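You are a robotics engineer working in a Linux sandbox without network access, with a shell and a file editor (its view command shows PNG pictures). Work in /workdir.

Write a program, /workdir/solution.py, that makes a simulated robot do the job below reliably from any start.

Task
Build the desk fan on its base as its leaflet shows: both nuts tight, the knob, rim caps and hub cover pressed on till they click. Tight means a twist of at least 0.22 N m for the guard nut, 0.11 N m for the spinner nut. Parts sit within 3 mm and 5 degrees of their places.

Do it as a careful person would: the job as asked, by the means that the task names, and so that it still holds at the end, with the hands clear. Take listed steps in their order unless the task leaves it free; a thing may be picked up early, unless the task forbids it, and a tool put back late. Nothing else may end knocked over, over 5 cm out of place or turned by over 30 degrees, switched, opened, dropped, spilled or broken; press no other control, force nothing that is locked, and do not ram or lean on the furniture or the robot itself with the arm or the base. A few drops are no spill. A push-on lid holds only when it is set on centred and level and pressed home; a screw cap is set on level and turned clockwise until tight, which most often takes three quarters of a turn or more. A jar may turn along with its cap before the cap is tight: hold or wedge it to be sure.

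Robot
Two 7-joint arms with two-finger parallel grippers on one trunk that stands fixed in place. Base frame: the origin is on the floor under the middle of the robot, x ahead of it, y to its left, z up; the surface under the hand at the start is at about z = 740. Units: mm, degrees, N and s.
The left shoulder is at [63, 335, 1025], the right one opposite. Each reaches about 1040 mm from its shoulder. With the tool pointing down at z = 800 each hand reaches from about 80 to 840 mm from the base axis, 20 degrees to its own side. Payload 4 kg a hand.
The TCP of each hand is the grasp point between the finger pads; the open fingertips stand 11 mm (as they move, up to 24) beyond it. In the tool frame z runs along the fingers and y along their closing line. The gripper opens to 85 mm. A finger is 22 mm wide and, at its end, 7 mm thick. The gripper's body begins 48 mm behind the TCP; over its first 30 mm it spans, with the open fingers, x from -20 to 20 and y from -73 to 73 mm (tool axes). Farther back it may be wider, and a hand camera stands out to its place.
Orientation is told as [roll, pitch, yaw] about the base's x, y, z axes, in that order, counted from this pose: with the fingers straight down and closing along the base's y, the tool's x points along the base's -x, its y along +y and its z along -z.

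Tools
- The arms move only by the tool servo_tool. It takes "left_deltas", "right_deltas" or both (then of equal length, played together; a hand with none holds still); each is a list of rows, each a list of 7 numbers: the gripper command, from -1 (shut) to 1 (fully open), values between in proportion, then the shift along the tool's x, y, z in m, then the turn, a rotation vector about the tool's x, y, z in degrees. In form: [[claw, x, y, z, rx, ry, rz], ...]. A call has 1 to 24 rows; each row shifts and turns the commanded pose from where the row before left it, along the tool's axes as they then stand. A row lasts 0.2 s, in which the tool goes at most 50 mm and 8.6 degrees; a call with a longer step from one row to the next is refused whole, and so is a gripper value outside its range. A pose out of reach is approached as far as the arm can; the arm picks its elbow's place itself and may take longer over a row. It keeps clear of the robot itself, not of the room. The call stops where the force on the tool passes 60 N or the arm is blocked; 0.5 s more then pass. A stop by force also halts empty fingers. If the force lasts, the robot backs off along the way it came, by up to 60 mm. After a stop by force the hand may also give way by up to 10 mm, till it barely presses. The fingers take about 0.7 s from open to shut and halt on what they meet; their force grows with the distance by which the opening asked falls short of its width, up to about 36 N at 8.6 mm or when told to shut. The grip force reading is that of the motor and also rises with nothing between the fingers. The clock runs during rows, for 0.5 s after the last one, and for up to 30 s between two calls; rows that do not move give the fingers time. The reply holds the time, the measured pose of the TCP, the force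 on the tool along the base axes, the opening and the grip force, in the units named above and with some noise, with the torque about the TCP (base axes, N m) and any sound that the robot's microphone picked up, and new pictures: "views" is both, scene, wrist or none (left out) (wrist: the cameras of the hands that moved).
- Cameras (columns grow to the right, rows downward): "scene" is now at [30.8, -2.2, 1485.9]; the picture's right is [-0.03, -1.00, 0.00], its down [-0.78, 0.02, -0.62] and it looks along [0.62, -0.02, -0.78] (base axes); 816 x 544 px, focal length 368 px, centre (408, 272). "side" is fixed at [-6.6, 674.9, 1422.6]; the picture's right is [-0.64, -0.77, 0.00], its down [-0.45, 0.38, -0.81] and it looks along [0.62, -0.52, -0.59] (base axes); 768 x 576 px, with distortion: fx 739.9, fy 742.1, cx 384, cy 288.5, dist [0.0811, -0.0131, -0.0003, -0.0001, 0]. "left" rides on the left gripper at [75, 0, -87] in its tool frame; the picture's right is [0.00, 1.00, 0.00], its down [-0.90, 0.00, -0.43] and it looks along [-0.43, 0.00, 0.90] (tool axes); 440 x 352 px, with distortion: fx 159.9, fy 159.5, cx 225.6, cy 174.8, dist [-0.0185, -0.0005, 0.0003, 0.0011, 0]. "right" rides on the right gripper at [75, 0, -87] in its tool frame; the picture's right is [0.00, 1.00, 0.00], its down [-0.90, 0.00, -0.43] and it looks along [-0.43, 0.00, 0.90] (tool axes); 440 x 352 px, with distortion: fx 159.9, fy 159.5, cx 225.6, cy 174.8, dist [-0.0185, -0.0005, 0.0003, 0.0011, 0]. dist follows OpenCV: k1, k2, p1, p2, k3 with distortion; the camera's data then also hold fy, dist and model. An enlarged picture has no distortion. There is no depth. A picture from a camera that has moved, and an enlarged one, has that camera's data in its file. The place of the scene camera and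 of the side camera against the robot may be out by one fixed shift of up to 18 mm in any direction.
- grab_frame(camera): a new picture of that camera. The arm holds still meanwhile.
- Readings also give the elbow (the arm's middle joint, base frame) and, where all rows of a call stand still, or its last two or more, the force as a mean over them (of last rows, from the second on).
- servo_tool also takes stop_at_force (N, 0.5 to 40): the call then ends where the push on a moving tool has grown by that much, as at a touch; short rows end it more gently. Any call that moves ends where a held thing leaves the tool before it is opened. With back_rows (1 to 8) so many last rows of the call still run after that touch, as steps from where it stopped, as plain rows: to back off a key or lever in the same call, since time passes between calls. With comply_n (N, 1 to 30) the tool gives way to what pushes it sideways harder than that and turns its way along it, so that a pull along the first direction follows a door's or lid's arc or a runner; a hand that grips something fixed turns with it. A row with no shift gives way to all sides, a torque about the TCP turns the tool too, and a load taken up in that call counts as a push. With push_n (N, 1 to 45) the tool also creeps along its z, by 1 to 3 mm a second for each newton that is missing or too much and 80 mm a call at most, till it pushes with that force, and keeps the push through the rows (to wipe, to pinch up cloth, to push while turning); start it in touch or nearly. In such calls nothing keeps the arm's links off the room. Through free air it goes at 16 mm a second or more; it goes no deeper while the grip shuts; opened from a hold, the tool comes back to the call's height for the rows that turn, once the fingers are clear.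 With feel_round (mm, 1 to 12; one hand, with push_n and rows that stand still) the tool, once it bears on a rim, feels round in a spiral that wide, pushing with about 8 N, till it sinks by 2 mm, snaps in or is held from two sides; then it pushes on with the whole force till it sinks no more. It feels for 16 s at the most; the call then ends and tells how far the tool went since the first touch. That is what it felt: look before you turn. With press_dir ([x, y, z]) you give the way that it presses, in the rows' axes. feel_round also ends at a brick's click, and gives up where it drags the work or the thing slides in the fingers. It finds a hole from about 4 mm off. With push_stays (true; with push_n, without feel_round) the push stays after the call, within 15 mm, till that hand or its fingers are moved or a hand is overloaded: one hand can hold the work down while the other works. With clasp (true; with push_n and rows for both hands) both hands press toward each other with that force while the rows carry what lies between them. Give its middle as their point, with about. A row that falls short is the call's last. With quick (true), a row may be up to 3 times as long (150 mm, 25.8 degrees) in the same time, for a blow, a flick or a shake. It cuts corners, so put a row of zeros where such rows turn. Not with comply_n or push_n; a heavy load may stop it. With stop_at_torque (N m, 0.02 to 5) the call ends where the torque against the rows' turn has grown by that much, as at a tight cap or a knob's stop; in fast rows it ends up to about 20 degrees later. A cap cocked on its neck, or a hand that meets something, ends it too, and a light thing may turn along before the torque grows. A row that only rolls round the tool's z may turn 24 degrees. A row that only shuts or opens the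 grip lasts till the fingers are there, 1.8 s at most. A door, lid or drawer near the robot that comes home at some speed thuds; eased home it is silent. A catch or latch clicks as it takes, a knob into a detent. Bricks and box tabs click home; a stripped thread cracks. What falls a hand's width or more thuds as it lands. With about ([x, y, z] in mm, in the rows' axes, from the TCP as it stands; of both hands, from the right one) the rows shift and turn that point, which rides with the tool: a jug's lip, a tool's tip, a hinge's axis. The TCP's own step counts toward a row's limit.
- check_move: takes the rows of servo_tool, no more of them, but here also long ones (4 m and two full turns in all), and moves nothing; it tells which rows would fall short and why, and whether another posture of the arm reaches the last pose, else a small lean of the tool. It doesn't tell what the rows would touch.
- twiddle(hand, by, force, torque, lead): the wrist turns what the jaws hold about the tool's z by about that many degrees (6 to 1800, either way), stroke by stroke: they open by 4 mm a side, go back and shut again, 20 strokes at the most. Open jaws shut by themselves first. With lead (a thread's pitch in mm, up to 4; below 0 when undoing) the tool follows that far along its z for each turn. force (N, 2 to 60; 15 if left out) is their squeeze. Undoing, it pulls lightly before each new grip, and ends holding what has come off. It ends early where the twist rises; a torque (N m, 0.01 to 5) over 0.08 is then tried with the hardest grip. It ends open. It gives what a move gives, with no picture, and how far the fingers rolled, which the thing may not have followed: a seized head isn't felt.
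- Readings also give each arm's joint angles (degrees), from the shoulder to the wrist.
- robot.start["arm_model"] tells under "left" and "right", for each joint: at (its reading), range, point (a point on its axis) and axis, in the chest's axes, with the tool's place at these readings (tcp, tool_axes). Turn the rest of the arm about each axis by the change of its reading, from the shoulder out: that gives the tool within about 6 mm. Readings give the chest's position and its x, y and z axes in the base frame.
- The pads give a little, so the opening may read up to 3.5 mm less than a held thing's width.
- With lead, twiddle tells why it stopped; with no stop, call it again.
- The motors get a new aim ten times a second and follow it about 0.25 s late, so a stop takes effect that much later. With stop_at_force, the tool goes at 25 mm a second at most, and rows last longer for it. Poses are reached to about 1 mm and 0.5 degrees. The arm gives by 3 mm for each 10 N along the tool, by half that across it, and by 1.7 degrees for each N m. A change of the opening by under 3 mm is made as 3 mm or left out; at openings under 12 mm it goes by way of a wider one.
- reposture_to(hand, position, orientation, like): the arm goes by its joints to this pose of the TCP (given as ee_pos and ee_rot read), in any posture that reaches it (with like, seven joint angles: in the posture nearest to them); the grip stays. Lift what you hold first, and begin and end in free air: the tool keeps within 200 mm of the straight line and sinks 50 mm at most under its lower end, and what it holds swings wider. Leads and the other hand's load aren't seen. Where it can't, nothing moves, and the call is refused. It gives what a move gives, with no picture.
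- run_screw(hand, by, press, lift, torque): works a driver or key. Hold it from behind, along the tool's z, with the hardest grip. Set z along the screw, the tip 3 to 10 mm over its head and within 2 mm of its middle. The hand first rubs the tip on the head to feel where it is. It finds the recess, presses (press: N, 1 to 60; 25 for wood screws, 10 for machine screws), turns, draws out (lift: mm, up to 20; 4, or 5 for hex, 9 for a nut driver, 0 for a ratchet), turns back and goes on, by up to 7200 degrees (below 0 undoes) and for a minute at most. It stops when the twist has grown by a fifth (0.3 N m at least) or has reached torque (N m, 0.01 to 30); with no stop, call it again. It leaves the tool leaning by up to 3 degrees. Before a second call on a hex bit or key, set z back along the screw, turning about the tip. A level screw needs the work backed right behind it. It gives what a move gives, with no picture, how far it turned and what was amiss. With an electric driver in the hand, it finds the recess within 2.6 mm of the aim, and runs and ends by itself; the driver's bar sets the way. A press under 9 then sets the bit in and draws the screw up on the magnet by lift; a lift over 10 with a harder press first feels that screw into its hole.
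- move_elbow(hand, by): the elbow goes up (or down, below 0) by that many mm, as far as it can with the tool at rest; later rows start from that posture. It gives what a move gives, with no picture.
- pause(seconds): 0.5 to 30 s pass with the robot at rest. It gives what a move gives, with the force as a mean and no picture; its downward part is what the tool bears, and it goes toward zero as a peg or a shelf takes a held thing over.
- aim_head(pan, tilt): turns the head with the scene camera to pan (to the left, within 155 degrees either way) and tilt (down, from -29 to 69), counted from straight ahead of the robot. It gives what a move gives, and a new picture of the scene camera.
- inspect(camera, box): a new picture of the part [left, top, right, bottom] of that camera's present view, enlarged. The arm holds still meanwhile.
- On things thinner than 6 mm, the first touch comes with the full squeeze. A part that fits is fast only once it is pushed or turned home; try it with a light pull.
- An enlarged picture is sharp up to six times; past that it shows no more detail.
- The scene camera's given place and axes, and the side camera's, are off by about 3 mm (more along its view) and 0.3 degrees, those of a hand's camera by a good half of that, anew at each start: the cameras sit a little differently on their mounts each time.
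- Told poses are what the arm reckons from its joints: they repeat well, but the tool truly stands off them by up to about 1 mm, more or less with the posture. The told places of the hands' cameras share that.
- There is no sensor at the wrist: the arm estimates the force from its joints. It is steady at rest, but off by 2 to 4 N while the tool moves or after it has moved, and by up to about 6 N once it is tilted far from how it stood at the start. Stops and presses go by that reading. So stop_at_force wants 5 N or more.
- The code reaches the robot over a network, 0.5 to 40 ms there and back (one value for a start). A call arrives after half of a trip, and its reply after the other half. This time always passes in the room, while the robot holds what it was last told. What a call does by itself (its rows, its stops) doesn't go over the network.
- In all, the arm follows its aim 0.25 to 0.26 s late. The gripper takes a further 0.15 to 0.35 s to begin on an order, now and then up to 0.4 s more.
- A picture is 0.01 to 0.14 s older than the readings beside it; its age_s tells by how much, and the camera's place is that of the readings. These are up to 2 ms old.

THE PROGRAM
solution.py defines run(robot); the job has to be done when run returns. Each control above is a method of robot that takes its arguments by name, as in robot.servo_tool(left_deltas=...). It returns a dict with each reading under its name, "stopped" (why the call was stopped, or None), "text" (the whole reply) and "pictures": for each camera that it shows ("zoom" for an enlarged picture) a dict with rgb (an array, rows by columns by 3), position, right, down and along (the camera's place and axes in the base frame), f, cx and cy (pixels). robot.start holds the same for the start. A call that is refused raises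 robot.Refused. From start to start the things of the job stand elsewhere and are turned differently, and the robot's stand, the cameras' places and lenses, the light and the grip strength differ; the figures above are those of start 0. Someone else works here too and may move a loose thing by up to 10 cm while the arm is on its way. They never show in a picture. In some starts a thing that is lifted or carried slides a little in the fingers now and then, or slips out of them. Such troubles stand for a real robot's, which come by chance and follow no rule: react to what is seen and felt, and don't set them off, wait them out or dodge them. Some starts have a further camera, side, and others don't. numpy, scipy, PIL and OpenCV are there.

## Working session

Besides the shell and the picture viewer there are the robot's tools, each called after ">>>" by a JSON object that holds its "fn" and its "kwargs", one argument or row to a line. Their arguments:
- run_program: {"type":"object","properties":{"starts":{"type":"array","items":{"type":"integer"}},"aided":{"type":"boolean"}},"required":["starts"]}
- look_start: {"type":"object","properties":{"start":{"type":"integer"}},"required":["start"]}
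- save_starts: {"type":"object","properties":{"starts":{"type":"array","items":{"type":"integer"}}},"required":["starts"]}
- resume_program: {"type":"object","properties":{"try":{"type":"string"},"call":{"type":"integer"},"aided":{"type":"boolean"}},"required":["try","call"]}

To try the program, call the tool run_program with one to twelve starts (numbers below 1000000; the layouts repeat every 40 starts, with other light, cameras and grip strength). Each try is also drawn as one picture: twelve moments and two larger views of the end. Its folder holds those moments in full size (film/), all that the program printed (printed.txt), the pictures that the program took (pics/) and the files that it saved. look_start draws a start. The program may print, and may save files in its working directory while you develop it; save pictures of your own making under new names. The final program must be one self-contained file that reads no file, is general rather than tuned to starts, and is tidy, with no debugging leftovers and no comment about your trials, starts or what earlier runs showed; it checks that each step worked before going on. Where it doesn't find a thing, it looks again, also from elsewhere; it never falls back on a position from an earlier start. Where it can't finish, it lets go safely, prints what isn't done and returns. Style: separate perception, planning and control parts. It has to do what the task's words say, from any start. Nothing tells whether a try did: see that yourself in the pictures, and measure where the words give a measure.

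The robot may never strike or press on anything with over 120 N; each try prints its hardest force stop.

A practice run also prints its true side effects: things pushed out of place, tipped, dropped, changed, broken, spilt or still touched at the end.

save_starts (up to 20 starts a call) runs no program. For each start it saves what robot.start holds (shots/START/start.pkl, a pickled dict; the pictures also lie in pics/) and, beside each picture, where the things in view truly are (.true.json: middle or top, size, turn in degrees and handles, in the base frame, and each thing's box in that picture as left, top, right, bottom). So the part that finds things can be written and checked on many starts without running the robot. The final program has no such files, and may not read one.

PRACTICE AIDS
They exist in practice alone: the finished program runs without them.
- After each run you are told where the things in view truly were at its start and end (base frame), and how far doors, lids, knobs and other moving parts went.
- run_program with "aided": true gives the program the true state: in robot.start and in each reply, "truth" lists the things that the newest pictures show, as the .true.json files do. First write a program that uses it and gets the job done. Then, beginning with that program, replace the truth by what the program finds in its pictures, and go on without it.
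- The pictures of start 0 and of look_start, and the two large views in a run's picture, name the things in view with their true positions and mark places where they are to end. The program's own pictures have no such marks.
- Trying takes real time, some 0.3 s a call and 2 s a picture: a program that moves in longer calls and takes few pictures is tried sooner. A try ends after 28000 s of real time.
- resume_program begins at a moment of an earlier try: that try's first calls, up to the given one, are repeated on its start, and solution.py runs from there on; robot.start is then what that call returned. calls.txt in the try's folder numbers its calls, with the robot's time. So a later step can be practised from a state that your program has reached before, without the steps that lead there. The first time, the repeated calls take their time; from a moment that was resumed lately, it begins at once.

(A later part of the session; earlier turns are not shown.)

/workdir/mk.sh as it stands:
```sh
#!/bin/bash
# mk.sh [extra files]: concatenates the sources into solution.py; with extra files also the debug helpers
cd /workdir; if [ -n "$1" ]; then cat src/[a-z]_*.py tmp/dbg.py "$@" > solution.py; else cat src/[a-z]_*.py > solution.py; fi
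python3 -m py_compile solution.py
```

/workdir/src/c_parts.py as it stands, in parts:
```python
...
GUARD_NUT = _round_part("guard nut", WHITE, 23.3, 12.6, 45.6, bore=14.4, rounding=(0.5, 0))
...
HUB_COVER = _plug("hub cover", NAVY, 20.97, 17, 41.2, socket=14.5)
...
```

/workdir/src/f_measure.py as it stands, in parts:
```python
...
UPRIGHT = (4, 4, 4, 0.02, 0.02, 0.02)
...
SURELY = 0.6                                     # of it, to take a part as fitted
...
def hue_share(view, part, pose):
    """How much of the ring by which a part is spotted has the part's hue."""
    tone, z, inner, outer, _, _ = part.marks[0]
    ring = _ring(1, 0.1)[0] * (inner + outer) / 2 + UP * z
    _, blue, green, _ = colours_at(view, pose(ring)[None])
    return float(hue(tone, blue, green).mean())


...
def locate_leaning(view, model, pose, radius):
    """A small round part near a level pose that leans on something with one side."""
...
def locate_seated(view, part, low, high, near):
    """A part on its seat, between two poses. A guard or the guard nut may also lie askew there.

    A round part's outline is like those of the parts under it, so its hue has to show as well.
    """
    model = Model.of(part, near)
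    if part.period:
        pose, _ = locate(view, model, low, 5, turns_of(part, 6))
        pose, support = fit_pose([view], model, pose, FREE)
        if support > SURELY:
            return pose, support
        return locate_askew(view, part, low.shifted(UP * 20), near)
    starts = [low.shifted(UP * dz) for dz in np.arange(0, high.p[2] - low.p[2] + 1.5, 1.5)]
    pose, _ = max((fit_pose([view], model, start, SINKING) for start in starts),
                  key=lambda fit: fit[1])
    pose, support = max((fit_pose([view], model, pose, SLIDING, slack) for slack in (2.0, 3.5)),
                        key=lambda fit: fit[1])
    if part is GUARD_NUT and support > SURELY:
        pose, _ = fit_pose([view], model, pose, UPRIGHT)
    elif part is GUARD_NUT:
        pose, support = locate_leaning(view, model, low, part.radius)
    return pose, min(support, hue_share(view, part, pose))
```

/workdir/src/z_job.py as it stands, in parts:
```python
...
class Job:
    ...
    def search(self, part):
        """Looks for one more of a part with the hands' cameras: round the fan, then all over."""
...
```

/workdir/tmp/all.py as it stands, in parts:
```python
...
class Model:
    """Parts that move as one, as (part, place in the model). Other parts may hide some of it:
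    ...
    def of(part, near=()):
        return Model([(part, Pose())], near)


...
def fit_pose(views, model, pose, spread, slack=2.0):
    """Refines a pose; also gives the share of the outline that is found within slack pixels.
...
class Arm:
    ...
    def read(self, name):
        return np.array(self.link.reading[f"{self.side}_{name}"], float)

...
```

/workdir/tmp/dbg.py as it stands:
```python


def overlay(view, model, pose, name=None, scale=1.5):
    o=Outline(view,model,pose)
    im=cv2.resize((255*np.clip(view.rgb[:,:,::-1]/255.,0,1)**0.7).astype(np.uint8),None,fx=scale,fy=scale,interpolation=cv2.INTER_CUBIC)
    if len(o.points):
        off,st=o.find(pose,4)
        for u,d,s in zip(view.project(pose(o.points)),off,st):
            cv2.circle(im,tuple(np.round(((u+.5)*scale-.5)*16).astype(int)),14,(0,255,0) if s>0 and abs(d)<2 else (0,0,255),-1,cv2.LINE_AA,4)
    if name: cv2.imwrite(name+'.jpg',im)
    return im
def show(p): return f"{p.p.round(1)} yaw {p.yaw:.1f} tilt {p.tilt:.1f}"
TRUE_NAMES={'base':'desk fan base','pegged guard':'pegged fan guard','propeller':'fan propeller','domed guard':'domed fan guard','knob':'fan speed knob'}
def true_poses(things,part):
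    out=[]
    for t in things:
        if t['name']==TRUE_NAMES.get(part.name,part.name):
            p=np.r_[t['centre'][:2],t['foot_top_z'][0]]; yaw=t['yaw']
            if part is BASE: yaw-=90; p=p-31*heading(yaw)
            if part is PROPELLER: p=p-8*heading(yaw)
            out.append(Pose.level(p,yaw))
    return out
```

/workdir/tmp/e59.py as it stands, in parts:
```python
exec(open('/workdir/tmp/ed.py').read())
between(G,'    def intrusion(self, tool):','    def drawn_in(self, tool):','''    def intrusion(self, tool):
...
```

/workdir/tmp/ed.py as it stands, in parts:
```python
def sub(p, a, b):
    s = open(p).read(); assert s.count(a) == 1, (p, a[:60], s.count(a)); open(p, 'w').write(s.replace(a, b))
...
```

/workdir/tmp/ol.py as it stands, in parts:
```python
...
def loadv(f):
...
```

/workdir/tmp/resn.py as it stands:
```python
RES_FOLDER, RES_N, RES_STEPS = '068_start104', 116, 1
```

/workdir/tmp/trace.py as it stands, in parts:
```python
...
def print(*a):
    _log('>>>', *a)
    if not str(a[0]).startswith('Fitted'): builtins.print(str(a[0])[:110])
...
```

```bash
cd /workdir && ls runs/071_start108 | grep -v '\.jpg' | tail -75 | tr '\n' ' '; echo; grep -n "hub cover\|hub_cover" runs/071_start108/trace.txt | cut -c1-220 | head -40; cat tmp/ol.py; cat tmp/sheet.py
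```

```text
o100_locate_base.pkl o101_locate_loose_rim_cap.pkl o102_locate_loose_rim_cap.pkl o103_locate_base.pkl o104_locate_held_rim_cap.pkl o105_locate_base.pkl o106_locate_loose_rim_cap.pkl o107_locate_loose_rim_cap.pkl o108_locate_base.pkl o109_locate_held_rim_cap.pkl o110_locate_base.pkl o111_locate_loose_hub_cover.pkl o112_locate_loose_hub_cover.pkl o113_locate_base.pkl o114_locate_base.pkl o115_locate_base.pkl o116_locate_base.pkl o117_locate_seated_hub_cover.pkl o118_locate_base.pkl o119_locate_base.pkl o120_locate_base.pkl o121_locate_base.pkl o122_locate_seated_hub_cover.pkl o123_locate_base.pkl o124_locate_base.pkl o125_locate_base.pkl o126_locate_base.pkl o127_locate_seated_hub_cover.pkl o128_locate_base.pkl o129_locate_base.pkl o130_locate_base.pkl o131_locate_base.pkl o132_locate_seated_hub_cover.pkl o133_locate_base.pkl o134_locate_base.pkl o135_locate_base.pkl o136_locate_base.pkl o137_locate_seated_hub_cover.pkl o138_locate_base.pkl o139_locate_base.pkl o140_locate_base.pkl o141_locate_base.pkl o142_locate_seated_hub_cover.pkl o143_locate_base.pkl o144_locate_base.pkl o145_locate_base.pkl o146_locate_base.pkl o147_locate_seated_hub_cover.pkl pics printed.txt solution.py state_139.pkl.gz state_165.pkl.gz state_211.pkl.gz state_223.pkl.gz state_272.pkl.gz state_294.pkl.gz state_311.pkl.gz state_359.pkl.gz state_382.pkl.gz state_407.pkl.gz state_434.pkl.gz state_459.pkl.gz state_485.pkl.gz state_499.pkl.gz state_547.pkl.gz state_58.pkl.gz state_596.pkl.gz state_643.pkl.gz state_69.pkl.gz state_693.pkl.gz state_742.pkl.gz state_793.pkl.gz state_842.pkl.gz trace.txt 
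3:[  18.1 #10]    loose [('pegged guard', [644.0, 288.0]), ('domed guard', [650.0, -280.0]), ('propeller', [558.0, -118.0]), ('hub cover', [498.0, -344.0]), ('guard nut', [698.0, 426.0]), ('knob', [500.0, 532.0]), ('spin
40:[ 120.3 #75]    loose [('pegged guard', [644.0, 288.0]), ('domed guard', [650.0, -278.0]), ('propeller', [558.0, -120.0]), ('hub cover', [498.0, -346.0]), ('guard nut', [698.0, 426.0]), ('knob', [254.0, -72.0]), ('spi
108:[ 288.6 #171]    loose [('pegged guard', [432.0, 43.0]), ('domed guard', [650.0, -280.0]), ('propeller', [558.0, -120.0]), ('hub cover', [496.0, -344.0]), ('guard nut', [698.0, 426.0]), ('spinner nut', [628.0, 428.0]
150:[ 396.1 #230]    loose [('domed guard', [650.0, -280.0]), ('propeller', [558.0, -120.0]), ('hub cover', [498.0, -346.0]), ('guard nut', [796.0, -38.0]), ('spinner nut', [628.0, 428.0]), ('rim cap', [510.0, 270.0]), (
219:[ 621.6 #318]    loose [('domed guard', [650.0, -280.0]), ('hub cover', [496.0, -344.0]), ('rim cap', [510.0, 270.0]), ('rim cap', [508.0, 220.0]), ('rim cap', [510.0, 320.0]), ('rim cap', [510.0, 370.0])]
351:[ 976.6 #488] take right hub cover 
352:[ 978.9 #490]    o111_locate_loose_hub_cover [ 499.9 -342.7  744. ] yaw 6.8 tilt 0.0 s 0.86 moved [ 3.9  1.3 -0. ] err [ 2.9  1.3 -0. ] cpu 0.2
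353:[ 987.4 #493]    o112_locate_loose_hub_cover [ 495.5 -343.7  744. ] yaw 12.9 tilt 0.0 s 0.96 moved [-4.4 -1.  -0. ] err [-1.5  0.3 -0. ] cpu 0.2
356:[ 996.2 #497] put_on right hub cover
357:[1002.5 #499] >>> DROPPED hub cover at [429.  43. 984.]
365:[1008.1 #505]    true  [('hub cover', [427.0, 36.0, 926.0], 28)]
369:[1014.2 #511]    o117_locate_seated_hub_cover [430.   43.3 912.9] yaw 171.7 tilt 0.0 s 0.13 moved [ 0.2 -0.1  2.6] err [3.  7.3 5.9] TRUETILT 28 cpu 0.1
387:[1079.3 #547] >>> Trouble: no hub cover is in sight.
393:[1083.8 #553]    true  [('hub cover', [427.0, 36.0, 926.0], 28)]
397:[1090.7 #559]    o122_locate_seated_hub_cover [429.1  42.3 919.1] yaw 171.7 tilt 0.0 s 0.18 moved [-0.7 -0.9  8.8] err [ 2.1  6.3 12.1] TRUETILT 28 cpu 0.1
415:[1158.0 #596] >>> Trouble: no hub cover is in sight.
421:[1162.5 #602]    true  [('hub cover', [427.0, 36.0, 926.0], 28)]
425:[1168.0 #608]    o127_locate_seated_hub_cover [429.3  42.4 919.1] yaw 171.7 tilt 0.0 s 0.18 moved [-0.7 -1.   8.8] err [ 2.3  6.4 12.1] TRUETILT 28 cpu 0.1
442:[1231.4 #643] >>> Trouble: no hub cover is in sight.
448:[1235.9 #649]    true  [('hub cover', [427.0, 36.0, 926.0], 28)]
452:[1242.0 #655]    o132_locate_seated_hub_cover [429.2  42.4 919.2] yaw 171.7 tilt 0.0 s 0.17 moved [-0.7 -1.   8.9] err [ 2.2  6.4 12.2] TRUETILT 28 cpu 0.1
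471:[1312.4 #693] >>> Trouble: no hub cover is in sight.
478:[1320.0 #700]    true  [('hub cover', [427.0, 36.0, 926.0], 28)]
482:[1326.2 #706]    o137_locate_seated_hub_cover [429.4  42.5 919.3] yaw 171.8 tilt 0.0 s 0.17 moved [-0.7 -0.9  9. ] err [ 2.4  6.5 12.3] TRUETILT 28 cpu 0.1
500:[1389.5 #742] >>> Trouble: no hub cover is in sight.
506:[1394.0 #748]    true  [('hub cover', [427.0, 36.0, 926.0], 28)]
510:[1400.2 #754]    o142_locate_seated_hub_cover [429.   42.3 919.2] yaw 171.8 tilt 0.0 s 0.17 moved [-0.7 -1.2  8.9] err [ 2.   6.3 12.2] TRUETILT 28 cpu 0.1
530:[1472.0 #793] >>> Trouble: no hub cover is in sight.
536:[1476.7 #799]    true  [('hub cover', [427.0, 36.0, 926.0], 28)]
540:[1483.9 #805]    o147_locate_seated_hub_cover [429.4  42.4 919.4] yaw 171.7 tilt 0.0 s 0.17 moved [-0.5 -0.7  9.1] err [ 2.4  6.4 12.4] TRUETILT 28 cpu 0.1
559:[1547.8 #842] >>> Trouble: no hub cover is in sight.
560:[1547.8 #842] >>> Not done: hub cover.
"""offline loader for trace pkl files"""
import pickle,glob,sys,numpy as np,cv2
sys.path.insert(0,'/workdir/tmp')
exec(''.join(open(f).read() for f in sorted(glob.glob('/workdir/src/[a-z]_*.py')))+open('/workdir/tmp/dbg.py').read())
np.set_printoptions(suppress=True,precision=1,linewidth=200)
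PARTS={q.name+t:r for q in (BASE,*SPOTTING_ORDER) for t,r in (('',q),(' lying',q.lying),(' inverted',q.inverted)) if r}
def loadv(f):
    d=pickle.load(open(f,'rb')); pic=dict(d['picture']); pic['rgb']=cv2.imdecode(d['png'],1)
    screens=[]
    for h in d['hand']:
        h=Pose(*h)
        if 'tools' in d: k=int(np.argmin([np.linalg.norm(np.array(t)-h.p) for t in d['tools']]))
        else: k=int(h.p[1]<0)
        screens.append((hand_solids(d['widths'][k]),h)); d['side']=k; d['tool']=h
    v=View(pic,Pose(),d['gains'],screens); v.pose=Pose(*d['pose']); d['view']=v
    if 'members' in d:
        d['near']=[(PARTS[n],Pose(p,R)) for n,p,R in d['near']]
        d['model']=Model([(PARTS[n],Pose(p,R)) for n,p,R in d['members']],d['near'],[(PARTS[n],Pose(p,R)) for n,p,R in d.get('maybe',[])]); d['start']=Pose(*d['start']); d['fit']=Pose(*d['fit']); d['part']=d['model'].members[0][0]
    return d
exec(open('/workdir/tmp/ol.py').read())
def sheet(fs,out,n=4,size=400):
    ims=[]
    for f in fs:
        d=loadv(f); im=d['view'].picture['rgb'].copy(); h,w=im.shape[:2]; s=size/max(h,w)
        im=cv2.resize(im,(int(w*s),int(h*s)),interpolation=cv2.INTER_AREA); c=np.zeros((size,size,3),np.uint8); c[:im.shape[0],:im.shape[1]]=im
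        cv2.putText(c,f.split('start')[1].replace('locate_','')[:34],(4,16),0,0.5,(255,0,0),1); ims.append(c)
    while len(ims)%n: ims.append(ims[0]*0)
    cv2.imwrite(out,np.vstack([np.hstack(ims[i:i+n]) for i in range(0,len(ims),n)])[...,::-1])
if __name__=='__main__': sheet(sys.argv[2:],sys.argv[1])
```

```bash
cd /workdir && python3 tmp/sheet.py tmp/s.png runs/071_start108/o1{17,22,27,32}_locate_seated_hub_cover.pkl && grep -n "LEAFLET" -A22 src/g_plan.py | head -60
```

```text
28:LEAFLET = [
29-    Step(KNOB, BASE, 40, 35, 29, home=28.3, at=SPINDLE),
30-    Step(REAR_GUARD, BASE, 157, 102, 100.2),
31-    Step(GUARD_NUT, BASE, 157, 113.5, 110, home=104.2, torque=0.45),
32-    Step(PROPELLER, BASE, 157, 131, 121),
33-    Step(SPINNER, BASE, 157, 154.9, 153, home=147, torque=0.22),
34-    Step(DOME, REAR_GUARD, 163, 146, 136.2),
35-    *[Step(RIM_CAP, REAR_GUARD, 152, 147.5, 143, home=142.2, at=heading(a) * PEG_CIRCLE)
36-      for a in PEG_ANGLES],
37-    Step(HUB_COVER, DOME, 183, 177, 171.3, home=170.3),
38-]
39-
40-
41-class Thing:
42-    """A part and where it is."""
43-
44-    def __init__(self, part, pose):
45-        self.part, self.pose = part, pose
46-
47-
48-class World:
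49-    """The table, the loose things on it, and the fan with the parts that it has so far."""
50-
```

View /workdir/tmp/s.png

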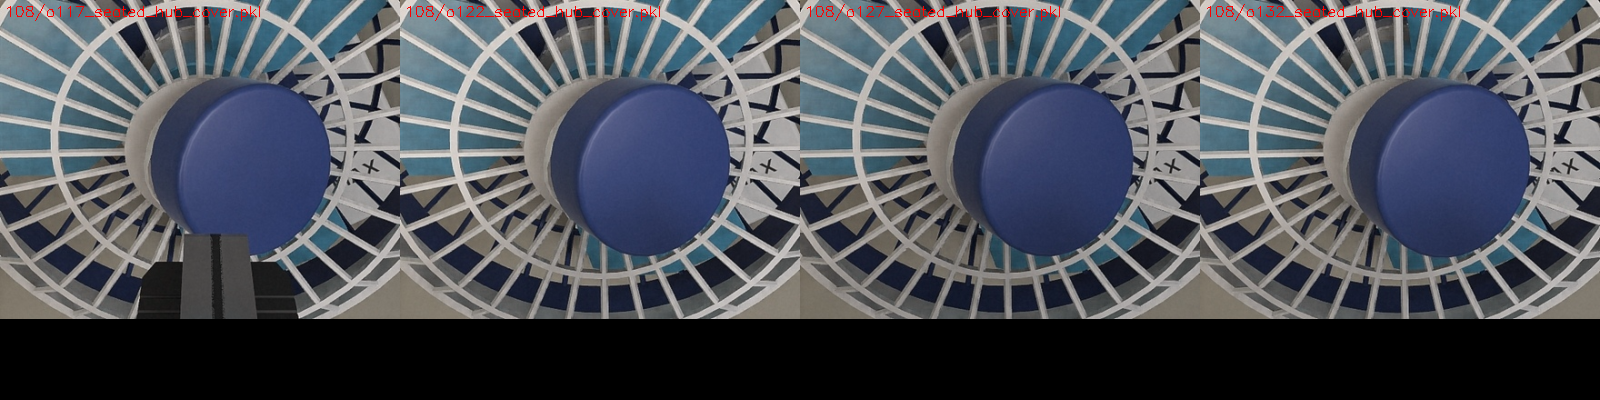

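```bash
cd /workdir && cat > tmp/n3.py <<'E'
exec(open('/workdir/tmp/ol.py').read())
import re,os,time
for f in sorted(glob.glob('runs/0[3-7]*_start*/o*_locate_seated_*.pkl')):
    if not re.search('hub_cover|rim_cap|spinner|knob',f): continue
    t=os.path.dirname(f)+'/trace.txt'; key=os.path.basename(f)[:-4]
    line=[l for l in open(t) if key in l]
    try: d=loadv(f)
    except Exception as e: continue
    if d['support']>0.6 or not line: continue
    part=d['part']
    low=d['start']; t0=time.time()
    pose,s=locate_leaning(d['view'],Model.of(part,d['near']),low,part.radius)
    print(f[5:24],part.name,'was %.2f'%d['support'],'now %.2f hue %.2f'%(s,hue_share(d['view'],part,pose)),(pose.p-low.p).round(1),'tilt %.0f'%pose.tilt,line[0].split('err')[-1].strip()[:50],'%.1fs'%(time.time()-t0))
E
timeout 550 python3 tmp/n3.py
```

```text
033_start16/o094_lo rim cap was 0.16 now 0.36 hue 0.00 [-8.4 -4.5  2.9] tilt 19 [  3.  128.3   5.7] cpu 0.1 0.3s
033_start21/o017_lo knob was 0.01 now 0.00 hue 0.00 [ -2.5 -10.    2.9] tilt 12 [ -56.4 -190.2   31.3] TRUETILT 180 cpu 0.1 0.2s
033_start21/o028_lo knob was 0.01 now 0.00 hue 0.00 [ -2.5 -10.    2.9] tilt 12 [-190.5  -64.1   29.3] cpu 0.0 0.2s
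033_start21/o108_lo rim cap was 0.00 now 0.37 hue 0.00 [ -1.2 -10.1   1.4] tilt 6 [ 30.  123.7   0.2] cpu 0.1 0.3s
033_start21/o125_lo hub cover was 0.07 now 0.25 hue 0.06 [-3.9 -8.9  5.3] tilt 15 [-32.7 323.9 173.3] cpu 0.1 0.4s
033_start23/o080_lo rim cap was 0.00 now 0.23 hue 0.00 [ -1.7 -11.9   1.5] tilt 11 [-126.    20.7    0.2] cpu 0.1 0.3s
033_start23/o092_lo rim cap was 0.01 now 0.21 hue 0.00 [7.3 5.6 2.9] tilt 24 [ -21.9 -125.4    6.2] cpu 0.1 0.3s
033_start23/o100_lo rim cap was 0.01 now 0.20 hue 0.00 [1.4 6.  3. ] tilt 23 [ -21.8 -124.8    6.6] cpu 0.1 0.3s
033_start23/o106_lo rim cap was 0.01 now 0.19 hue 0.00 [3.1 6.1 1.5] tilt 16 [ -21.7 -125.1    4.7] cpu 0.1 0.3s
033_start23/o112_lo rim cap was 0.00 now 0.25 hue 0.00 [1.8 5.5 1.3] tilt 18 [ -21.8 -125.3    0.2] cpu 0.1 0.3s
033_start23/o120_lo rim cap was 0.01 now 0.21 hue 0.00 [-1.2  7.   3.1] tilt 21 [ -21.6 -125.6    6.2] cpu 0.1 0.3s
033_start23/o128_lo rim cap was 0.00 now 0.25 hue 0.00 [ 2.2 10.6  1.5] tilt 8 [ -21.9 -125.4    0.2] cpu 0.1 0.3s
033_start23/o136_lo rim cap was 0.00 now 0.24 hue 0.00 [1.8 6.8 1.5] tilt 13 [ -21.9 -125.5    0.2] cpu 0.1 0.3s
040_start54/o044_lo spinner nut was 0.08 now 0.30 hue 0.00 [ -3.4 -10.6   4.8] tilt 19 [-148.7 -344.8  144.6] cpu 0.1 0.3s
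040_start66/o060_lo rim cap was 0.00 now 0.31 hue 0.00 [5.7 5.1 3.1] tilt 22 [-152.7 -284.5  138.2] cpu 0.1 0.3s
043_start121/o017_l knob was 0.02 now 0.00 hue 0.00 [-0.8  4.2  2.9] tilt 12 [-172.9 -520.8   32.3] cpu 0.1 0.2s
043_start121/o087_l hub cover was 0.08 now 0.26 hue 0.00 [-4.5 -5.6  8.5] tilt 34 [-100.   331.1  171.2] cpu 0.1 0.4s
043_start123/o020_l knob was 0.00 now 0.00 hue 0.00 [10.   1.7  2.9] tilt 12 [ -39.3 -236.8   24.3] TRUETILT 180 cpu 0.1 0.2s
043_start127/o044_l spinner nut was 0.02 now 0.19 hue 0.00 [8.  6.6 3. ] tilt 10 [-219.9 -409.6  147.2] cpu 0.1 0.3s
043_start127/o087_l hub cover was 0.06 now 0.25 hue 0.06 [-1.4 -9.8  9.6] tilt 30 [-48.4 314.  169.4] cpu 0.1 0.4s
043_start130/o017_l knob was 0.06 now 0.21 hue 0.00 [ -4.3 -10.7   5.5] tilt 28 [-618.7 -734.9  775.9] TRUETILT 90 cpu 0.1 0.2s
043_start130/o025_l knob was 0.06 now 0.17 hue 0.00 [-4.3  1.9  5.6] tilt 24 [-619.2 -731.1  774.9] TRUETILT 90 cpu 0.1 0.3s
043_start130/o033_l knob was 0.06 now 0.18 hue 0.00 [-4.2  1.7  5.7] tilt 29 [-619.1 -730.9  774.6] TRUETILT 90 cpu 0.1 0.2s
043_start130/o041_l knob was 0.06 now 0.17 hue 0.00 [-4.1  3.7  5.7] tilt 29 [-619.  -731.4  774.7] TRUETILT 90 cpu 0.1 0.2s
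043_start130/o051_l knob was 0.06 now 0.20 hue 0.00 [-4.4 -7.5  5.6] tilt 28 [-618.7 -734.5  775.7] TRUETILT 90 cpu 0.1 0.2s
043_start130/o061_l knob was 0.06 now 0.19 hue 0.00 [-4.2  4.5  5.6] tilt 23 [-619.3 -730.9  774.9] TRUETILT 90 cpu 0.1 0.2s
043_start130/o071_l knob was 0.06 now 0.20 hue 0.00 [ -4.2 -10.7   5.7] tilt 29 [-619.1 -733.8  774.8] TRUETILT 90 cpu 0.1 0.2s
043_start139/o070_l rim cap was 0.01 now 0.19 hue 0.00 [4.  5.5 3. ] tilt 22 [   4.6 -126.4    6.2] cpu 0.1 0.3s
043_start139/o082_l rim cap was 0.20 now 0.28 hue 0.00 [ -5.4 -10.3   3. ] tilt 26 [127.9   3.8   6.5] cpu 0.1 0.3s
043_start139/o096_l hub cover was 0.10 now 0.32 hue 0.00 [-1.5 10.1 10.2] tilt 33 [-70.8 280.7 175.5] cpu 0.1 0.4s
043_start143/o071_l rim cap was 0.00 now 0.17 hue 0.00 [ 8.7 -7.6  1.5] tilt 11 [ -20.6 -128.4    0.2] cpu 0.1 0.3s
043_start148/o017_l knob was 0.00 now 0.06 hue 0.00 [9.7 2.2 5.6] tilt 24 [-165.9 -470.    30.3] TRUETILT 90 cpu 0.1 0.2s
043_start148/o070_l rim cap was 0.00 now 0.23 hue 0.00 [7.8 2.8 2.8] tilt 23 [-145.8 -227.2  138.2] cpu 0.1 0.3s
043_start155/o083_l hub cover was 0.09 now 0.23 hue 0.01 [-1.7  8.3  9.1] tilt 23 [-324.9  164.2  175.5] cpu 0.1 0.4s
043_start155/o090_l hub cover was 0.10 now 0.24 hue 0.04 [-2.9  9.5  5.2] tilt 17 [-336.3  153.3  173.8] cpu 0.1 0.4s
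043_start155/o097_l hub cover was 0.09 now 0.24 hue 0.02 [-1.8  8.1  9.1] tilt 24 [-340.   141.6  171.6] cpu 0.1 0.4s
043_start155/o104_l hub cover was 0.07 now 0.27 hue 0.04 [-3.2  9.   4.8] tilt 20 [-347.1  124.3  173.1] cpu 0.1 0.4s
043_start155/o111_l hub cover was 0.10 now 0.24 hue 0.01 [-9.   3.8  5.8] tilt 12 [-347.3  124.3  174.7] cpu 0.1 0.4s
045_start160/o053_l spinner nut was 0.59 now 0.86 hue 1.00 [1.1 0.6 8.1] tilt 3 [-3.5 -2.  -0.5] cpu 0.1 0.3s
045_start160/o061_l spinner nut was 0.15 now 0.76 hue 1.00 [-6.8 -4.6  6.2] tilt 4 [3.3 3.5 0.5] cpu 0.1 0.3s
045_start160/o069_l spinner nut was 0.12 now 0.86 hue 1.00 [-5.6 -4.6 11. ] tilt 10 [ 3.6  3.5 -0.9] cpu 0.1 0.3s
045_start168/o052_l spinner nut was 0.57 now 0.86 hue 1.00 [ 1.4 -0.2  8.5] tilt 5 [-3.  -2.9 -1.4] cpu 0.1 0.3s
045_start168/o061_l spinner nut was 0.59 now 0.86 hue 1.00 [1.1 0.2 6.7] tilt 2 [-2.5 -3.1 -0.9] cpu 0.1 0.3s
045_start175/o070_l rim cap was 0.01 now 0.40 hue 0.00 [4.9 5.  3.3] tilt 21 [  12.5 -126.3    4.1] cpu 0.1 0.3s
045_start178/o017_l knob was 0.03 now 0.01 hue 0.00 [ 0.8 10.   2.9] tilt 12 [-123.  -407.1   29. ] cpu 0.1 0.2s
046_start185/o018_l knob was 0.02 now 0.00 hue 0.00 [ 0.8 10.   2.9] tilt 12 [-112.7 -367.6   25.9] cpu 0.1 0.2s
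046_start189/o018_l knob was 0.01 now 0.01 hue 0.00 [-1.4 -9.9  2.9] tilt 12 [-248.3 -490.6   32.1] cpu 0.1 0.2s
046_start193/o018_l knob was 0.00 now 0.00 hue 0.00 [ 0.  -7.5  2.9] tilt 12 [-176.7 -522.3   29.8] cpu 0.1 0.2s
051_start249/o080_l rim cap was 0.00 now 0.24 hue 0.00 [ 9.9 -0.8  3.1] tilt 23 [ 772.8 #362]    o080_locate_seated_rim_cap [435.8 0.3s
051_start249/o088_l rim cap was 0.01 now 0.28 hue 0.00 [-5.8 -8.8  1.6] tilt 6 [ 822.0 #389]    o088_locate_seated_rim_cap [436.1 0.3s
051_start249/o097_l rim cap was 0.00 now 0.28 hue 0.00 [-5.  -9.1  1.6] tilt 7 [ 880.9 #419]    o097_locate_seated_rim_cap [435.9 0.3s
051_start249/o105_l rim cap was 0.00 now 0.34 hue 0.00 [ -3.4 -10.    1.6] tilt 6 [ 927.4 #444]    o105_locate_seated_rim_cap [436.1 0.3s
051_start249/o114_l rim cap was 0.01 now 0.24 hue 0.00 [-4.5 -9.6  1.6] tilt 8 [ 985.2 #474]    o114_locate_seated_rim_cap [435.8 0.3s
051_start249/o123_l rim cap was 0.00 now 0.29 hue 0.00 [-4.8 -9.4  1.6] tilt 5 [1047.8 #506]    o123_locate_seated_rim_cap [436.  0.3s
051_start249/o133_l rim cap was 0.01 now 0.29 hue 0.00 [ 4.1 -8.4  2.3] tilt 23 [1087.8 #530]    o133_locate_seated_rim_cap [436.  0.3s
051_start277/o073_l rim cap was 0.12 now 0.36 hue 0.00 [-4.9  8.2  0.3] tilt 13 [ 698.0 #321]    o073_locate_seated_rim_cap [ 544. 0.3s
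052_start249/o006_l rim cap was 0.00 now 0.24 hue 0.00 [-3.6 -9.5  1.5] tilt 8 [  1.9 126.    6. ] cpu 0.1 0.3s
052_start249/o014_l rim cap was 0.00 now 0.25 hue 0.00 [-4.5 -9.7  1.6] tilt 8 [  1.9 126.1   0.2] cpu 0.1 0.3s
052_start249/o022_l rim cap was 0.00 now 0.29 hue 0.00 [11.  -2.5  3.2] tilt 18 [  1.9 126.    0.2] cpu 0.1 0.3s
052_start249/o030_l rim cap was 0.00 now 0.33 hue 0.00 [ 9.8 -6.3  2.8] tilt 23 [  1.8 126.1   0.2] cpu 0.1 0.3s
052_start249/o038_l rim cap was 0.00 now 0.29 hue 0.00 [ 9.9 -1.8  2.8] tilt 22 [  2.  126.1   0.2] cpu 0.1 0.3s
052_start249/o047_l rim cap was 0.00 now 0.29 hue 0.00 [ 2.3 -7.8  2.4] tilt 20 [  1.9 126.    0.2] cpu 0.1 0.3s
052_start249/o055_l rim cap was 0.00 now 0.26 hue 0.00 [-4.5 -9.6  1.6] tilt 7 [-126.5    2.4    1.7] TRUETILT 90 cpu 0.1 0.3s
053_start249/o006_l rim cap was 0.00 now 0.28 hue 0.00 [-4.4 -9.8  1.4] tilt 7 [  2.1 126.    0.2] cpu 0.1 0.3s
061_start15/o083_lo rim cap was 0.00 now 0.36 hue 0.00 [5.3 4.2 2.8] tilt 23 [  12.  -127.3    0.2] cpu 0.1 0.3s
061_start15/o103_lo hub cover was 0.02 now 0.25 hue 0.00 [-0.7  9.5 11.4] tilt 32 [-143.3  226.9  170.1] cpu 0.1 0.4s
061_start20/o090_lo rim cap was 0.00 now 0.26 hue 0.00 [2.6 0.3 3.3] tilt 33 [ -30.4 -104.2  142.4] cpu 0.1 0.3s
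061_start20/o107_lo rim cap was 0.00 now 0.31 hue 0.00 [8.2 4.  4.1] tilt 27 [  -8.3 -127.6    6.2] cpu 0.1 0.3s
061_start20/o122_lo rim cap was 0.00 now 0.41 hue 0.00 [-4.1  9.3  2.2] tilt 4 [127.1  -9.8   0.2] cpu 0.1 0.3s
061_start20/o142_lo hub cover was 0.00 now 0.27 hue 0.00 [-2.4  7.1  9.4] tilt 30 [ -2.8 221.3 174.1] cpu 0.1 0.4s
061_start26/o017_lo knob was 0.00 now 0.07 hue 0.00 [-3.2  4.4  5.7] tilt 25 [-179.  -484.1   30.3] TRUETILT 180 cpu 0.1 0.2s
061_start26/o081_lo rim cap was 0.00 now 0.24 hue 0.00 [8.4 3.5 3.1] tilt 27 [-130.2 -209.5  138.2] cpu 0.1 0.3s
061_start29/o017_lo knob was 0.00 now 0.01 hue 0.00 [-2.5 -6.7  5.6] tilt 24 [-148.  -424.4   31. ] cpu 0.1 0.2s
061_start33/o080_lo rim cap was 0.00 now 0.36 hue 0.00 [ -1.1 -10.5   2.5] tilt 7 [  2.5 126.7   3.7] cpu 0.1 0.3s
061_start6/o112_loc rim cap was 0.00 now 0.32 hue 0.00 [-5.6  7.3  3.1] tilt 22 [ -20.1 -125.4    0.2] cpu 0.1 0.3s
061_start7/o093_loc hub cover was 0.02 now 0.26 hue 0.00 [-5.6 -5.7  8.6] tilt 40 [-10.7  44.9   0.2] cpu 0.1 0.4s
067_start353/o052_l rim cap was 0.00 now 0.25 hue 0.00 [ -2.5 -10.8   1.5] tilt 7 [-125.     0.3    0.2] cpu 0.1 0.3s
067_start353/o066_l hub cover was 0.04 now 0.27 hue 0.00 [-0.4 10.3 11.1] tilt 36 [ 101.9 -184.7  176.6] cpu 0.1 0.4s
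067_start353/o075_l hub cover was 0.02 now 0.28 hue 0.04 [-0.9  9.7 10.2] tilt 33 [ 103.5 -184.5  177.3] cpu 0.1 0.4s
067_start353/o084_l hub cover was 0.02 now 0.29 hue 0.04 [-0.3 10.  10.9] tilt 34 [ 103.9 -184.4  174.4] cpu 0.1 0.4s
068_start111/o017_l knob was 0.00 now 0.00 hue 0.00 [ 0.8 -6.7  2.9] tilt 12 [-278.5 -480.5   28.7] TRUETILT 180 cpu 0.1 0.2s
068_start111/o081_l rim cap was 0.00 now 0.17 hue 0.00 [11.1 -4.6  1.5] tilt 11 [-208.9   59.6  138.2] cpu 0.1 0.3s
068_start111/o093_l rim cap was 0.00 now 0.39 hue 0.00 [-6.8  7.3  0.6] tilt 5 [125.7   4.7   0.5] cpu 0.1 0.3s
068_start111/o114_l rim cap was 0.00 now 0.31 hue 0.00 [0.  4.7 3.2] tilt 24 [ -8.4 125.9   4.7] cpu 0.1 0.3s
068_start126/o018_l knob was 0.00 now 0.02 hue 0.00 [-3.   9.8  5.6] tilt 24 [-181.2 -131.5   30.3] TRUETILT 90 cpu 0.1 0.2s
068_start135/o017_l knob was 0.00 now 0.03 hue 0.00 [-4.8  9.2  2.9] tilt 12 [ 110.1 -498.6   28.3] cpu 0.1 0.2s
068_start135/o080_l rim cap was 0.00 now 0.31 hue 0.00 [-2.7 -9.9  1.6] tilt 5 [-127.3  -10.2    0.2] cpu 0.1 0.3s
068_start135/o092_l rim cap was 0.00 now 0.28 hue 0.00 [6.6 4.6 3. ] tilt 21 [  11.6 -127.4    0.2] cpu 0.1 0.3s
068_start135/o104_l rim cap was 0.00 now 0.43 hue 0.00 [-1.   9.9  0.8] tilt 8 [127.3   6.9  -1.8] cpu 0.1 0.3s
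068_start135/o116_l hub cover was 0.03 now 0.24 hue 0.00 [-1.1 10.   9. ] tilt 28 [-201.4  203.   166.3] cpu 0.1 0.4s
068_start88/o072_lo rim cap was 0.00 now 0.32 hue 0.00 [4.1 3.1 3. ] tilt 26 [125.1 -17.5   0.2] cpu 0.1 0.3s
068_start88/o095_lo rim cap was 0.00 now 0.35 hue 0.00 [-4.3 -9.4  1.7] tilt 4 [ 16.5 125.4   6.2] cpu 0.1 0.3s
071_start108/o017_l knob was 0.00 now 0.01 hue 0.00 [ -3.3 -11.2   5.6] tilt 24 [ 72.2 132.9  30.7] TRUETILT 180 cpu 0.1 0.2s
071_start108/o117_l hub cover was 0.13 now 0.90 hue 0.94 [-2.  -6.2  8.7] tilt 27 [3.  7.3 5.9] TRUETILT 28 cpu 0.1 0.4s
071_start108/o122_l hub cover was 0.18 now 0.75 hue 1.00 [-2.4 -5.9  8.4] tilt 28 [ 2.1  6.3 12.1] TRUETILT 28 cpu 0.1 0.4s
071_start108/o127_l hub cover was 0.18 now 0.78 hue 1.00 [-2.2 -6.   8.4] tilt 28 [ 2.3  6.4 12.1] TRUETILT 28 cpu 0.1 0.4s
071_start108/o132_l hub cover was 0.17 now 0.73 hue 1.00 [-2.4 -6.2  8.6] tilt 28 [ 2.2  6.4 12.2] TRUETILT 28 cpu 0.1 0.4s
071_start108/o137_l hub cover was 0.17 now 0.74 hue 1.00 [-2.4 -5.9  8.5] tilt 28 [ 2.4  6.5 12.3] TRUETILT 28 cpu 0.1 0.4s
071_start108/o142_l hub cover was 0.17 now 0.76 hue 1.00 [-2.3 -6.   8.4] tilt 28 [ 2.   6.3 12.2] TRUETILT 28 cpu 0.1 0.4s
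071_start108/o147_l hub cover was 0.17 now 0.73 hue 1.00 [-2.  -6.2  8.2] tilt 27 [ 2.4  6.4 12.4] TRUETILT 28 cpu 0.1 0.4s
071_start131/o017_l knob was 0.00 now 0.04 hue 0.00 [-2.1  9.4  2.9] tilt 11 [ 115.8 -414.3   31.7] cpu 0.1 0.2s
071_start131/o064_l spinner nut was 0.00 now 0.25 hue 0.00 [9.9 3.6 5.3] tilt 39 [-113.7 -258.4  143.2] TRUETILT 180 cpu 0.1 0.3s
071_start131/o111_l hub cover was 0.02 now 0.27 hue 0.03 [-3.6 -9.   4.8] tilt 17 [-28.6 365.5 172.8] cpu 0.1 0.4s
071_start80/o053_lo spinner nut was 0.00 now 0.26 hue 0.00 [9.2 3.4 4.9] tilt 40 [ -14.4 -426.9  144.9] cpu 0.1 0.3s
071_start80/o061_lo spinner nut was 0.00 now 0.26 hue 0.00 [4.8 8.2 5.5] tilt 44 [ -12.4 -422.7  144.8] cpu 0.1 0.3s
071_start82/o060_lo spinner nut was 0.00 now 0.25 hue 0.00 [-10.2   6.9   4.2] tilt 21 [-102.6 -177.2  144.7] TRUETILT 180 cpu 0.1 0.3s
071_start82/o094_lo rim cap was 0.00 now 0.34 hue 0.00 [-7.1  9.8  3.3] tilt 21 [130.5  -7.6  -0.1] cpu 0.1 0.3s
071_start82/o104_lo rim cap was 0.00 now 0.30 hue 0.00 [-4.7  9.   1.3] tilt 12 [129.2  -8.7   7.1] cpu 0.1 0.3s
071_start85/o017_lo knob was 0.00 now 0.02 hue 0.00 [5.7 9.1 5.6] tilt 24 [  1.5 -76.8  28.3] TRUETILT 180 cpu 0.1 0.2s
071_start92/o063_lo spinner nut was 0.00 now 0.30 hue 0.00 [9.6 3.3 5.4] tilt 41 [-218.4 -363.4  144.2] cpu 0.1 0.3s
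071_start99/o055_lo spinner nut was 0.00 now 0.28 hue 0.00 [-5.5 -5.2  6.2] tilt 23 [ -99.9 -389.2  142.6] cpu 0.1 0.3s
```

```bash
cd /workdir && sed -n 1,260p src/g_plan.py
```

```text
# ============================================================================
# Planning: the leaflet's steps, what stands where, and how the hands take things
# ============================================================================

REST_Z, TRAVEL_Z, HOVER_Z = 1090.0, 985.0, 840.0
MEETING_POINT = np.array([480.0, 0.0, REST_Z])   # where one hand gives a part to the other
STAND_OFF = Pose(-UP * 110)                      # in the tool frame, from a grip under the guard
HEADROOM = 60.0                                  # the guard hangs higher than this over the table
FINGER_ROOM = 11.0
FLATTEST_LEAN = 70.0
CRAMPED = 300.0                                  # the wrist keeps this far from the shoulder
CROWDED = 20.0                                   # the cost of a hand that touches something


class Step:
    """One part onto its host. Heights are those of the part's foot over the table: where it
    meets the fan, where it has surely entered, where it comes to rest, and where it is once
    pressed or screwed home."""

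    def __init__(self, part, host, mouth, sunk, rest, home=None, at=(0, 0, 0), torque=None):
        self.part, self.host, self.at, self.torque = part, host, np.array(at, float), torque
        self.mouth, self.sunk, self.rest, self.home = mouth, sunk, rest, home or rest
        self.clicks = home is not None and torque is None


LEAFLET = [
    Step(KNOB, BASE, 40, 35, 29, home=28.3, at=SPINDLE),
    Step(REAR_GUARD, BASE, 157, 102, 100.2),
    Step(GUARD_NUT, BASE, 157, 113.5, 110, home=104.2, torque=0.45),
    Step(PROPELLER, BASE, 157, 131, 121),
    Step(SPINNER, BASE, 157, 154.9, 153, home=147, torque=0.22),
    Step(DOME, REAR_GUARD, 163, 146, 136.2),
    *[Step(RIM_CAP, REAR_GUARD, 152, 147.5, 143, home=142.2, at=heading(a) * PEG_CIRCLE)
      for a in PEG_ANGLES],
    Step(HUB_COVER, DOME, 183, 177, 171.3, home=170.3),
]


class Thing:
    """A part and where it is."""

    def __init__(self, part, pose):
        self.part, self.pose = part, pose


class World:
    """The table, the loose things on it, and the fan with the parts that it has so far."""

    def __init__(self):
        self.table, self.fan = None, None
        self.built, self.loose = [(BASE, Pose())], []
        self.mirages = []                        # where a closer look did not find a part
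        self.misses = []                         # the grips that did not get their part

    def fan_parts(self):
        return [(part, self.fan @ local) for part, local in self.built]

    def plate(self, margin):
        """Points on the table round the base's plate."""
        corners = [np.r_[corner, 0] + heading(a) * (30 + margin)
                   for corner in PLATE_CORNERS for a in range(0, 360, 30)]
        sides = [(x, side * (61.5 + margin), 0) for x in (0, 31, 62) for side in (1, -1)]
        return self.fan(corners + sides)

    def fan_bounds(self, margin):
        """Points round the fan, to frame a picture."""
        return np.concatenate([self.plate(margin), self.fan([[0, 0, BASE.height + margin]]),
                               *(part.bounds(pose, margin) for part, pose in self.fan_parts()[1:])])

    def parts(self, but=None):
        return self.fan_parts() + [(t.part, t.pose) for t in self.loose if t is not but]

    def loose_ones(self, part):
        return [thing for thing in self.loose if thing.part.upright is part]

    def missed(self, tool):
        """How often a grip like this one did not get its part."""
        return sum(np.linalg.norm(tool.p - miss.p) < 40 and tool.R[:, 0] @ miss.R[:, 0] > 0.95
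                   for miss in self.misses)

    def stands_level(self, thing):
        part, pose = thing.part, thing.pose
        return not (part.fallen or pose.tilt > 3 or pose.p[2] > RIM_Z
                    or self.table.on_edge(part, pose.p))

    def is_wedged(self, thing):
        """A plug that stands level across a tray's rim is caught on it."""
        part, pose = thing.part, thing.pose
        return bool(part.socket) and pose.tilt < 3 and self.table.on_edge(part, pose.p)

    def is_sheltered(self, thing):
        """Whether a small part lies under the guard, where no hand gets at it from above."""
        off = thing.pose.p - self.fan.p
        return (any(part is REAR_GUARD for part, _ in self.built) and not thing.part.is_big
                and off[2] < HEADROOM and np.linalg.norm(off[:2]) < 85 + thing.part.radius)

    def seat(self, step, height):
        """The pose of a step's part, at this height over the table."""
        host = self.fan @ next(local for part, local in self.built if part is step.host)
        return Pose.level(np.r_[host(step.at)[:2], TABLE_Z + height], host.yaw + bearing(step.at))

    def heights(self, points, parts, headroom=np.inf):
        """The top of whatever stands at these points, unless it hangs that far over them."""
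        heights = self.table.height(points)
        for part, pose in parts:
            near = np.linalg.norm(points[:, :2] - pose.p[:2], axis=1) < part.radius + 5
            near &= pose.p[2] - points[:, 2] < headroom
            if near.any():
                eye = pose.p + 1e5 * UP
                rays = unit(points[near] - eye)
                tops = eye[2] + first_hit(eye, rays, [(part.cover, pose)])[0] * rays[:, 2]
                heights[near] = np.maximum(heights[near], tops)
        return heights

    def height_map(self, headroom=np.inf):
        points = plan_points(TABLE_Z)
        return self.heights(points.reshape(-1, 3), self.parts(), headroom).reshape(points.shape[:2])

    def relief(self, part, headroom=np.inf):
        """The heights at which a part would lie on the known ones, by cell of the plan."""
        heights = ndimage.grey_opening(self.height_map(headroom), 5)
        heights = np.where((RIM_Z < heights) & (heights < CLUTTER_Z), heights, 0)
        return ndimage.grey_dilation(heights, int(1.4 * part.radius / CELL) if part.is_big else 1)


def hand_hull(width, margin):
    """Points under each piece of a hand that opens round something so wide, in the tool frame."""
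    tip, half = fingertip(width), width / 2
    back = half + FINGER_ROOM / 2
    sheets = [(-38, 38, -38, 38, -75), (58, 102, -20, 20, -75), (30, 78, -47, 47, -138),
              (-46, 46, -46, 46, -170), (-50, 50, -50, 50, -240), (-60, 60, -60, 60, -310),
              (-20, 20, -back - 42, back + 42, tip - 52)]
    for reach, thick, z in ((11, 7, tip), (14, 15, tip - 18), (15, 27, tip - 34)):
        sheets += [(-reach, reach, half + margin, back + thick, z),
                   (-reach, reach, -back - thick, -half - margin, z)]
    return np.array([[(x, y, z + (0.5 if z == tip else margin))
                      for x in np.linspace(x0 - margin, x1 + margin, 7)
                      for y in np.linspace(y0 - margin, y1 + margin, 7)]
                     for x0, x1, y0, y1, z in sheets])


def crowding(world, parts, tools, width, headroom=np.inf):
    """For each tool pose, a cost that grows as the hand comes near other things."""
    costs = np.zeros(len(tools))
    for margin, weight in ((0, CROWDED), (3, 4), (9, 1)):
        hull = hand_hull(width, margin)
        points = np.array([tool(hull) for tool in tools])
        hits = (world.heights(points.reshape(-1, 3), parts, headroom).reshape(points.shape[:3])
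                > points[..., 2])
        costs += weight * (hits.any(2) + 2 * hits.mean(2)).sum(1)
    return costs


class Reach:
    """Where an arm can put its tool, from the robot's model of it."""

    def __init__(self, model, chest):
        joints = np.array(model["point"])
        self.shoulder = chest + joints[1]
        self.length = np.linalg.norm(joints[[3, 5]] - joints[[1, 3]], axis=1).sum() - 19
        self.hand = np.linalg.norm(model["tcp"] - joints[5])

    def outward(self, point):
        return unit((point - self.shoulder) * [1, 1, 0])

    def distance(self, point):
        return float(np.linalg.norm((point - self.shoulder)[:2]))

    def shortfall(self, tool):
        """How much nearer to the shoulder the wrist would have to be."""
        wrist = tool([0, 0, -self.hand])
        level = np.sqrt(max(self.length ** 2 - (wrist - self.shoulder)[2] ** 2, 0))
        return max(self.distance(wrist) - level, 0.0)

    def awkwardness(self, tool):
        """How far the wrist is out of reach, or too near to the shoulder."""
        nearness = np.linalg.norm(tool([0, 0, -self.hand]) - self.shoulder)
        return self.shortfall(tool) + max(CRAMPED - nearness, 0)

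    def intrusion(self, tool):
        """How far the wrist comes too near to the trunk, or across to the other arm's side."""
        x, y, _ = tool([0, 0, -self.hand])
        return max(180 - x, 0) + max(-y * np.sign(self.shoulder[1]) - 100, 0)

    def drawn_in(self, tool):
        return tool.shifted(-self.outward(tool.p) * self.shortfall(tool))

    def over(self, point, z, roll=0.0, yaw=None):
        """Fingers down over a point, at a yaw or this far from the middle of the wrist's range."""
        yaw = bearing(self.outward(point)) + 180 + roll if yaw is None else yaw
        return self.drawn_in(tool_pose([*point[:2], z], yaw))

    def above(self, tool, z):
        """The pose at another height. A hand that lies almost level points down there."""
        if tool.tilt < 190 - FLATTEST_LEAN:
            return self.over(tool.p, z, yaw=yaw_and_tilt(tool)[0])
        return self.drawn_in(Pose([*tool.p[:2], z], tool.R))

    def elbow_up(self, point):
        """Roughly the first six joints' angles with the elbow on top and the tool over a point."""
        return [-bearing(self.outward(point)), 15.0, 0.0, 90.0, 0.0, 75.0]

    def leant(self, tool, pivot):
        """The pose, with the wrist leant toward the shoulder about a pivot till it is in reach.

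        Where that serves, it leans about the closing line, which then stays level.
        """
        axis, closing = np.cross(self.outward(tool.p), UP), tool.R[:, 1]
        if abs(closing @ axis) > 0.6:
            axis = closing * np.sign(closing @ axis)
        for angle in np.arange(0, 30.1, 1.0):
            swing = turn(axis * angle)
            leant = Pose(pivot + swing @ (tool.p - pivot) + UP * 0.2 * angle, swing @ tool.R)
            if not self.shortfall(leant):
                break
        return leant

    def strain(self, tool):
        """A cost for a pose out of reach, or near the end of the last joint's range."""
        roll = abs(wrap(bearing(tool.R[:, 0]) - bearing(self.outward(tool.p))))
        return 5 * self.awkwardness(tool) + roll / 120 + max(roll - 135, 0) ** 2 / 40


def _best_grip(world, reach, thing, styles):
    """Of the grips in these styles, as (offset, lean), the best and its cost.

    Fingers may come to rest on a tray's rim. They stay above one that they would close on.
    """
    part, pose = thing.part, thing.pose
    holds = part.holds or [Pose.level((0, 0, 0), yaw) for yaw in range(0, 360, 10)]
    gaps = [(0, side * (part.width / 2 + out), fingertip(part.width))
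            for side in (1, -1) for out in (0, 2, 4, 6)]
    onto_rim = UP * np.clip(RIM_Z + 1.5 - pose.p[2] - part.tips, 0, part.spare)
    tools, raised, costs = [], [], []
    for hold, (offset, lean) in itertools.product(holds, styles):
        slope = np.sin(np.radians(lean))
        higher = 11 * abs(slope) - offset * slope
        between = pose(hold.p + UP * (part.tips + higher))
        tool = tool_pose(between, pose.yaw + hold.yaw, lean)
        tool = reach.leant(tool @ Pose((offset, 0, -fingertip(part.width))), between)
        astride = (world.table.height(tool(gaps)) > tool(gaps)[:, 2]).any()
        askew = abs(tool.R[:, 1] @ pose.R[:, 2]) * max(part.width, 30)
        sag = 3 * abs(tool.R[:, 0] @ pose.R[:, 0]) * (part is BASE)
        regrip = part is part.upright.lying and (hold is not holds[0] or offset < 5)
        slight = max(abs(offset) - 6, 0) + 10 * max(higher - part.spare, 0) + 10 * astride
        raised.append(tool.shifted(onto_rim))
        tools.append(raised[-1] if astride else tool)
        costs.append(reach.strain(tool) + 3 * askew + 40 * (1 + tool.R[2, 2]) + sag + slight
                     + 6 * regrip + 12 * world.missed(tool))
    others = [(other, at) for other, at in world.parts(but=thing)
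              if other is not BASE or part is not BASE]
    costs += (0.25 * crowding(world, others, tools, part.width)
              + 0.75 * crowding(world, others, raised, part.width))
    return tools[costs.argmin()], costs.min()


def plan_grip(world, reach, thing, offset=0.0):
    """The tool pose that takes a thing best; its middle lies offset from the pads' middle.
```

```bash
cd /workdir && cat tmp/ed.py && cat > tmp/e62.py <<'E'
exec(open('/workdir/tmp/ed.py').read())
sub(F,'''    """A part on its seat, between two poses. A guard or the guard nut may also lie askew there.
''','''    """A part on its seat, between two poses. A guard or a wide ring may also lie askew there.
''')
sub(F,'''    if part is GUARD_NUT and support > SURELY:
        pose, _ = fit_pose([view], model, pose, UPRIGHT)
    elif part is GUARD_NUT:
        pose, support = locate_leaning(view, model, low, part.radius)
''','''    if part in (GUARD_NUT, HUB_COVER) and support <= SURELY:
        pose, support = locate_leaning(view, model, low, part.radius)
    elif part is GUARD_NUT:
        pose, _ = fit_pose([view], model, pose, UPRIGHT)
''')
E
python3 tmp/e62.py && sed -i 's/A guard or a wide ring may also lie askew there/One with a wide opening may also lie askew there/' src/f_measure.py && grep -n "between two poses" src/f_measure.py | awk '{print length($0)}' && echo "RES_FOLDER, RES_N, RES_STEPS = '071_start108', 499, 1" > tmp/resn.py && ./mk.sh tmp/trace.py tmp/res.py tmp/resn.py; cat tmp/res.py; sed -n 495,503p runs/071_start108/calls.txt | cut -c1-200
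```

```text
def sub(p, a, b):
    s = open(p).read(); assert s.count(a) == 1, (p, a[:60], s.count(a)); open(p, 'w').write(s.replace(a, b))
def between(p, a, b, new):
    s = open(p).read(); assert s.count(a) == 1, (p, a, s.count(a)); i = s.index(a); j = s.index(b, i + 1) if b else len(s); open(p, 'w').write(s[:i] + new + s[j:])
A, B, C, D, E, F, G, H, Z = ('/workdir/src/' + n + '.py' for n in 'a_head b_solids c_parts d_fit e_survey f_measure g_plan h_control z_job'.split())
99

_wrap_method(Job, 'turn_over', lambda s, r, a, b: print('turned over', b.held.name))
def run(robot):
    job = resumed_job(robot, RES_FOLDER, RES_N)
    def first(again):
        if not again and not first.done:
            first.done = True; raise Trouble('resumed')
        return job.fit(job.steps[0], again)
    first.done = False
    try:
        for _ in range(RES_STEPS):
            job.clicks_before, job.presses = job.link.clicks, 0
            job.persist(first)
            print(f"Fitted the {job.steps.pop(0).part.name}.")
    except Trouble:
        print("Not done")
    job.free_hands()
495 992.7 s servo_tool
496 994.3 s servo_tool
497 996.2 s servo_tool
498 998.0 s servo_tool
499 1002.5 s servo_tool
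500 1003.3 s servo_tool
501 1006.4 s servo_tool
502 1007.1 s servo_tool
503 1008.1 s aim_head
```

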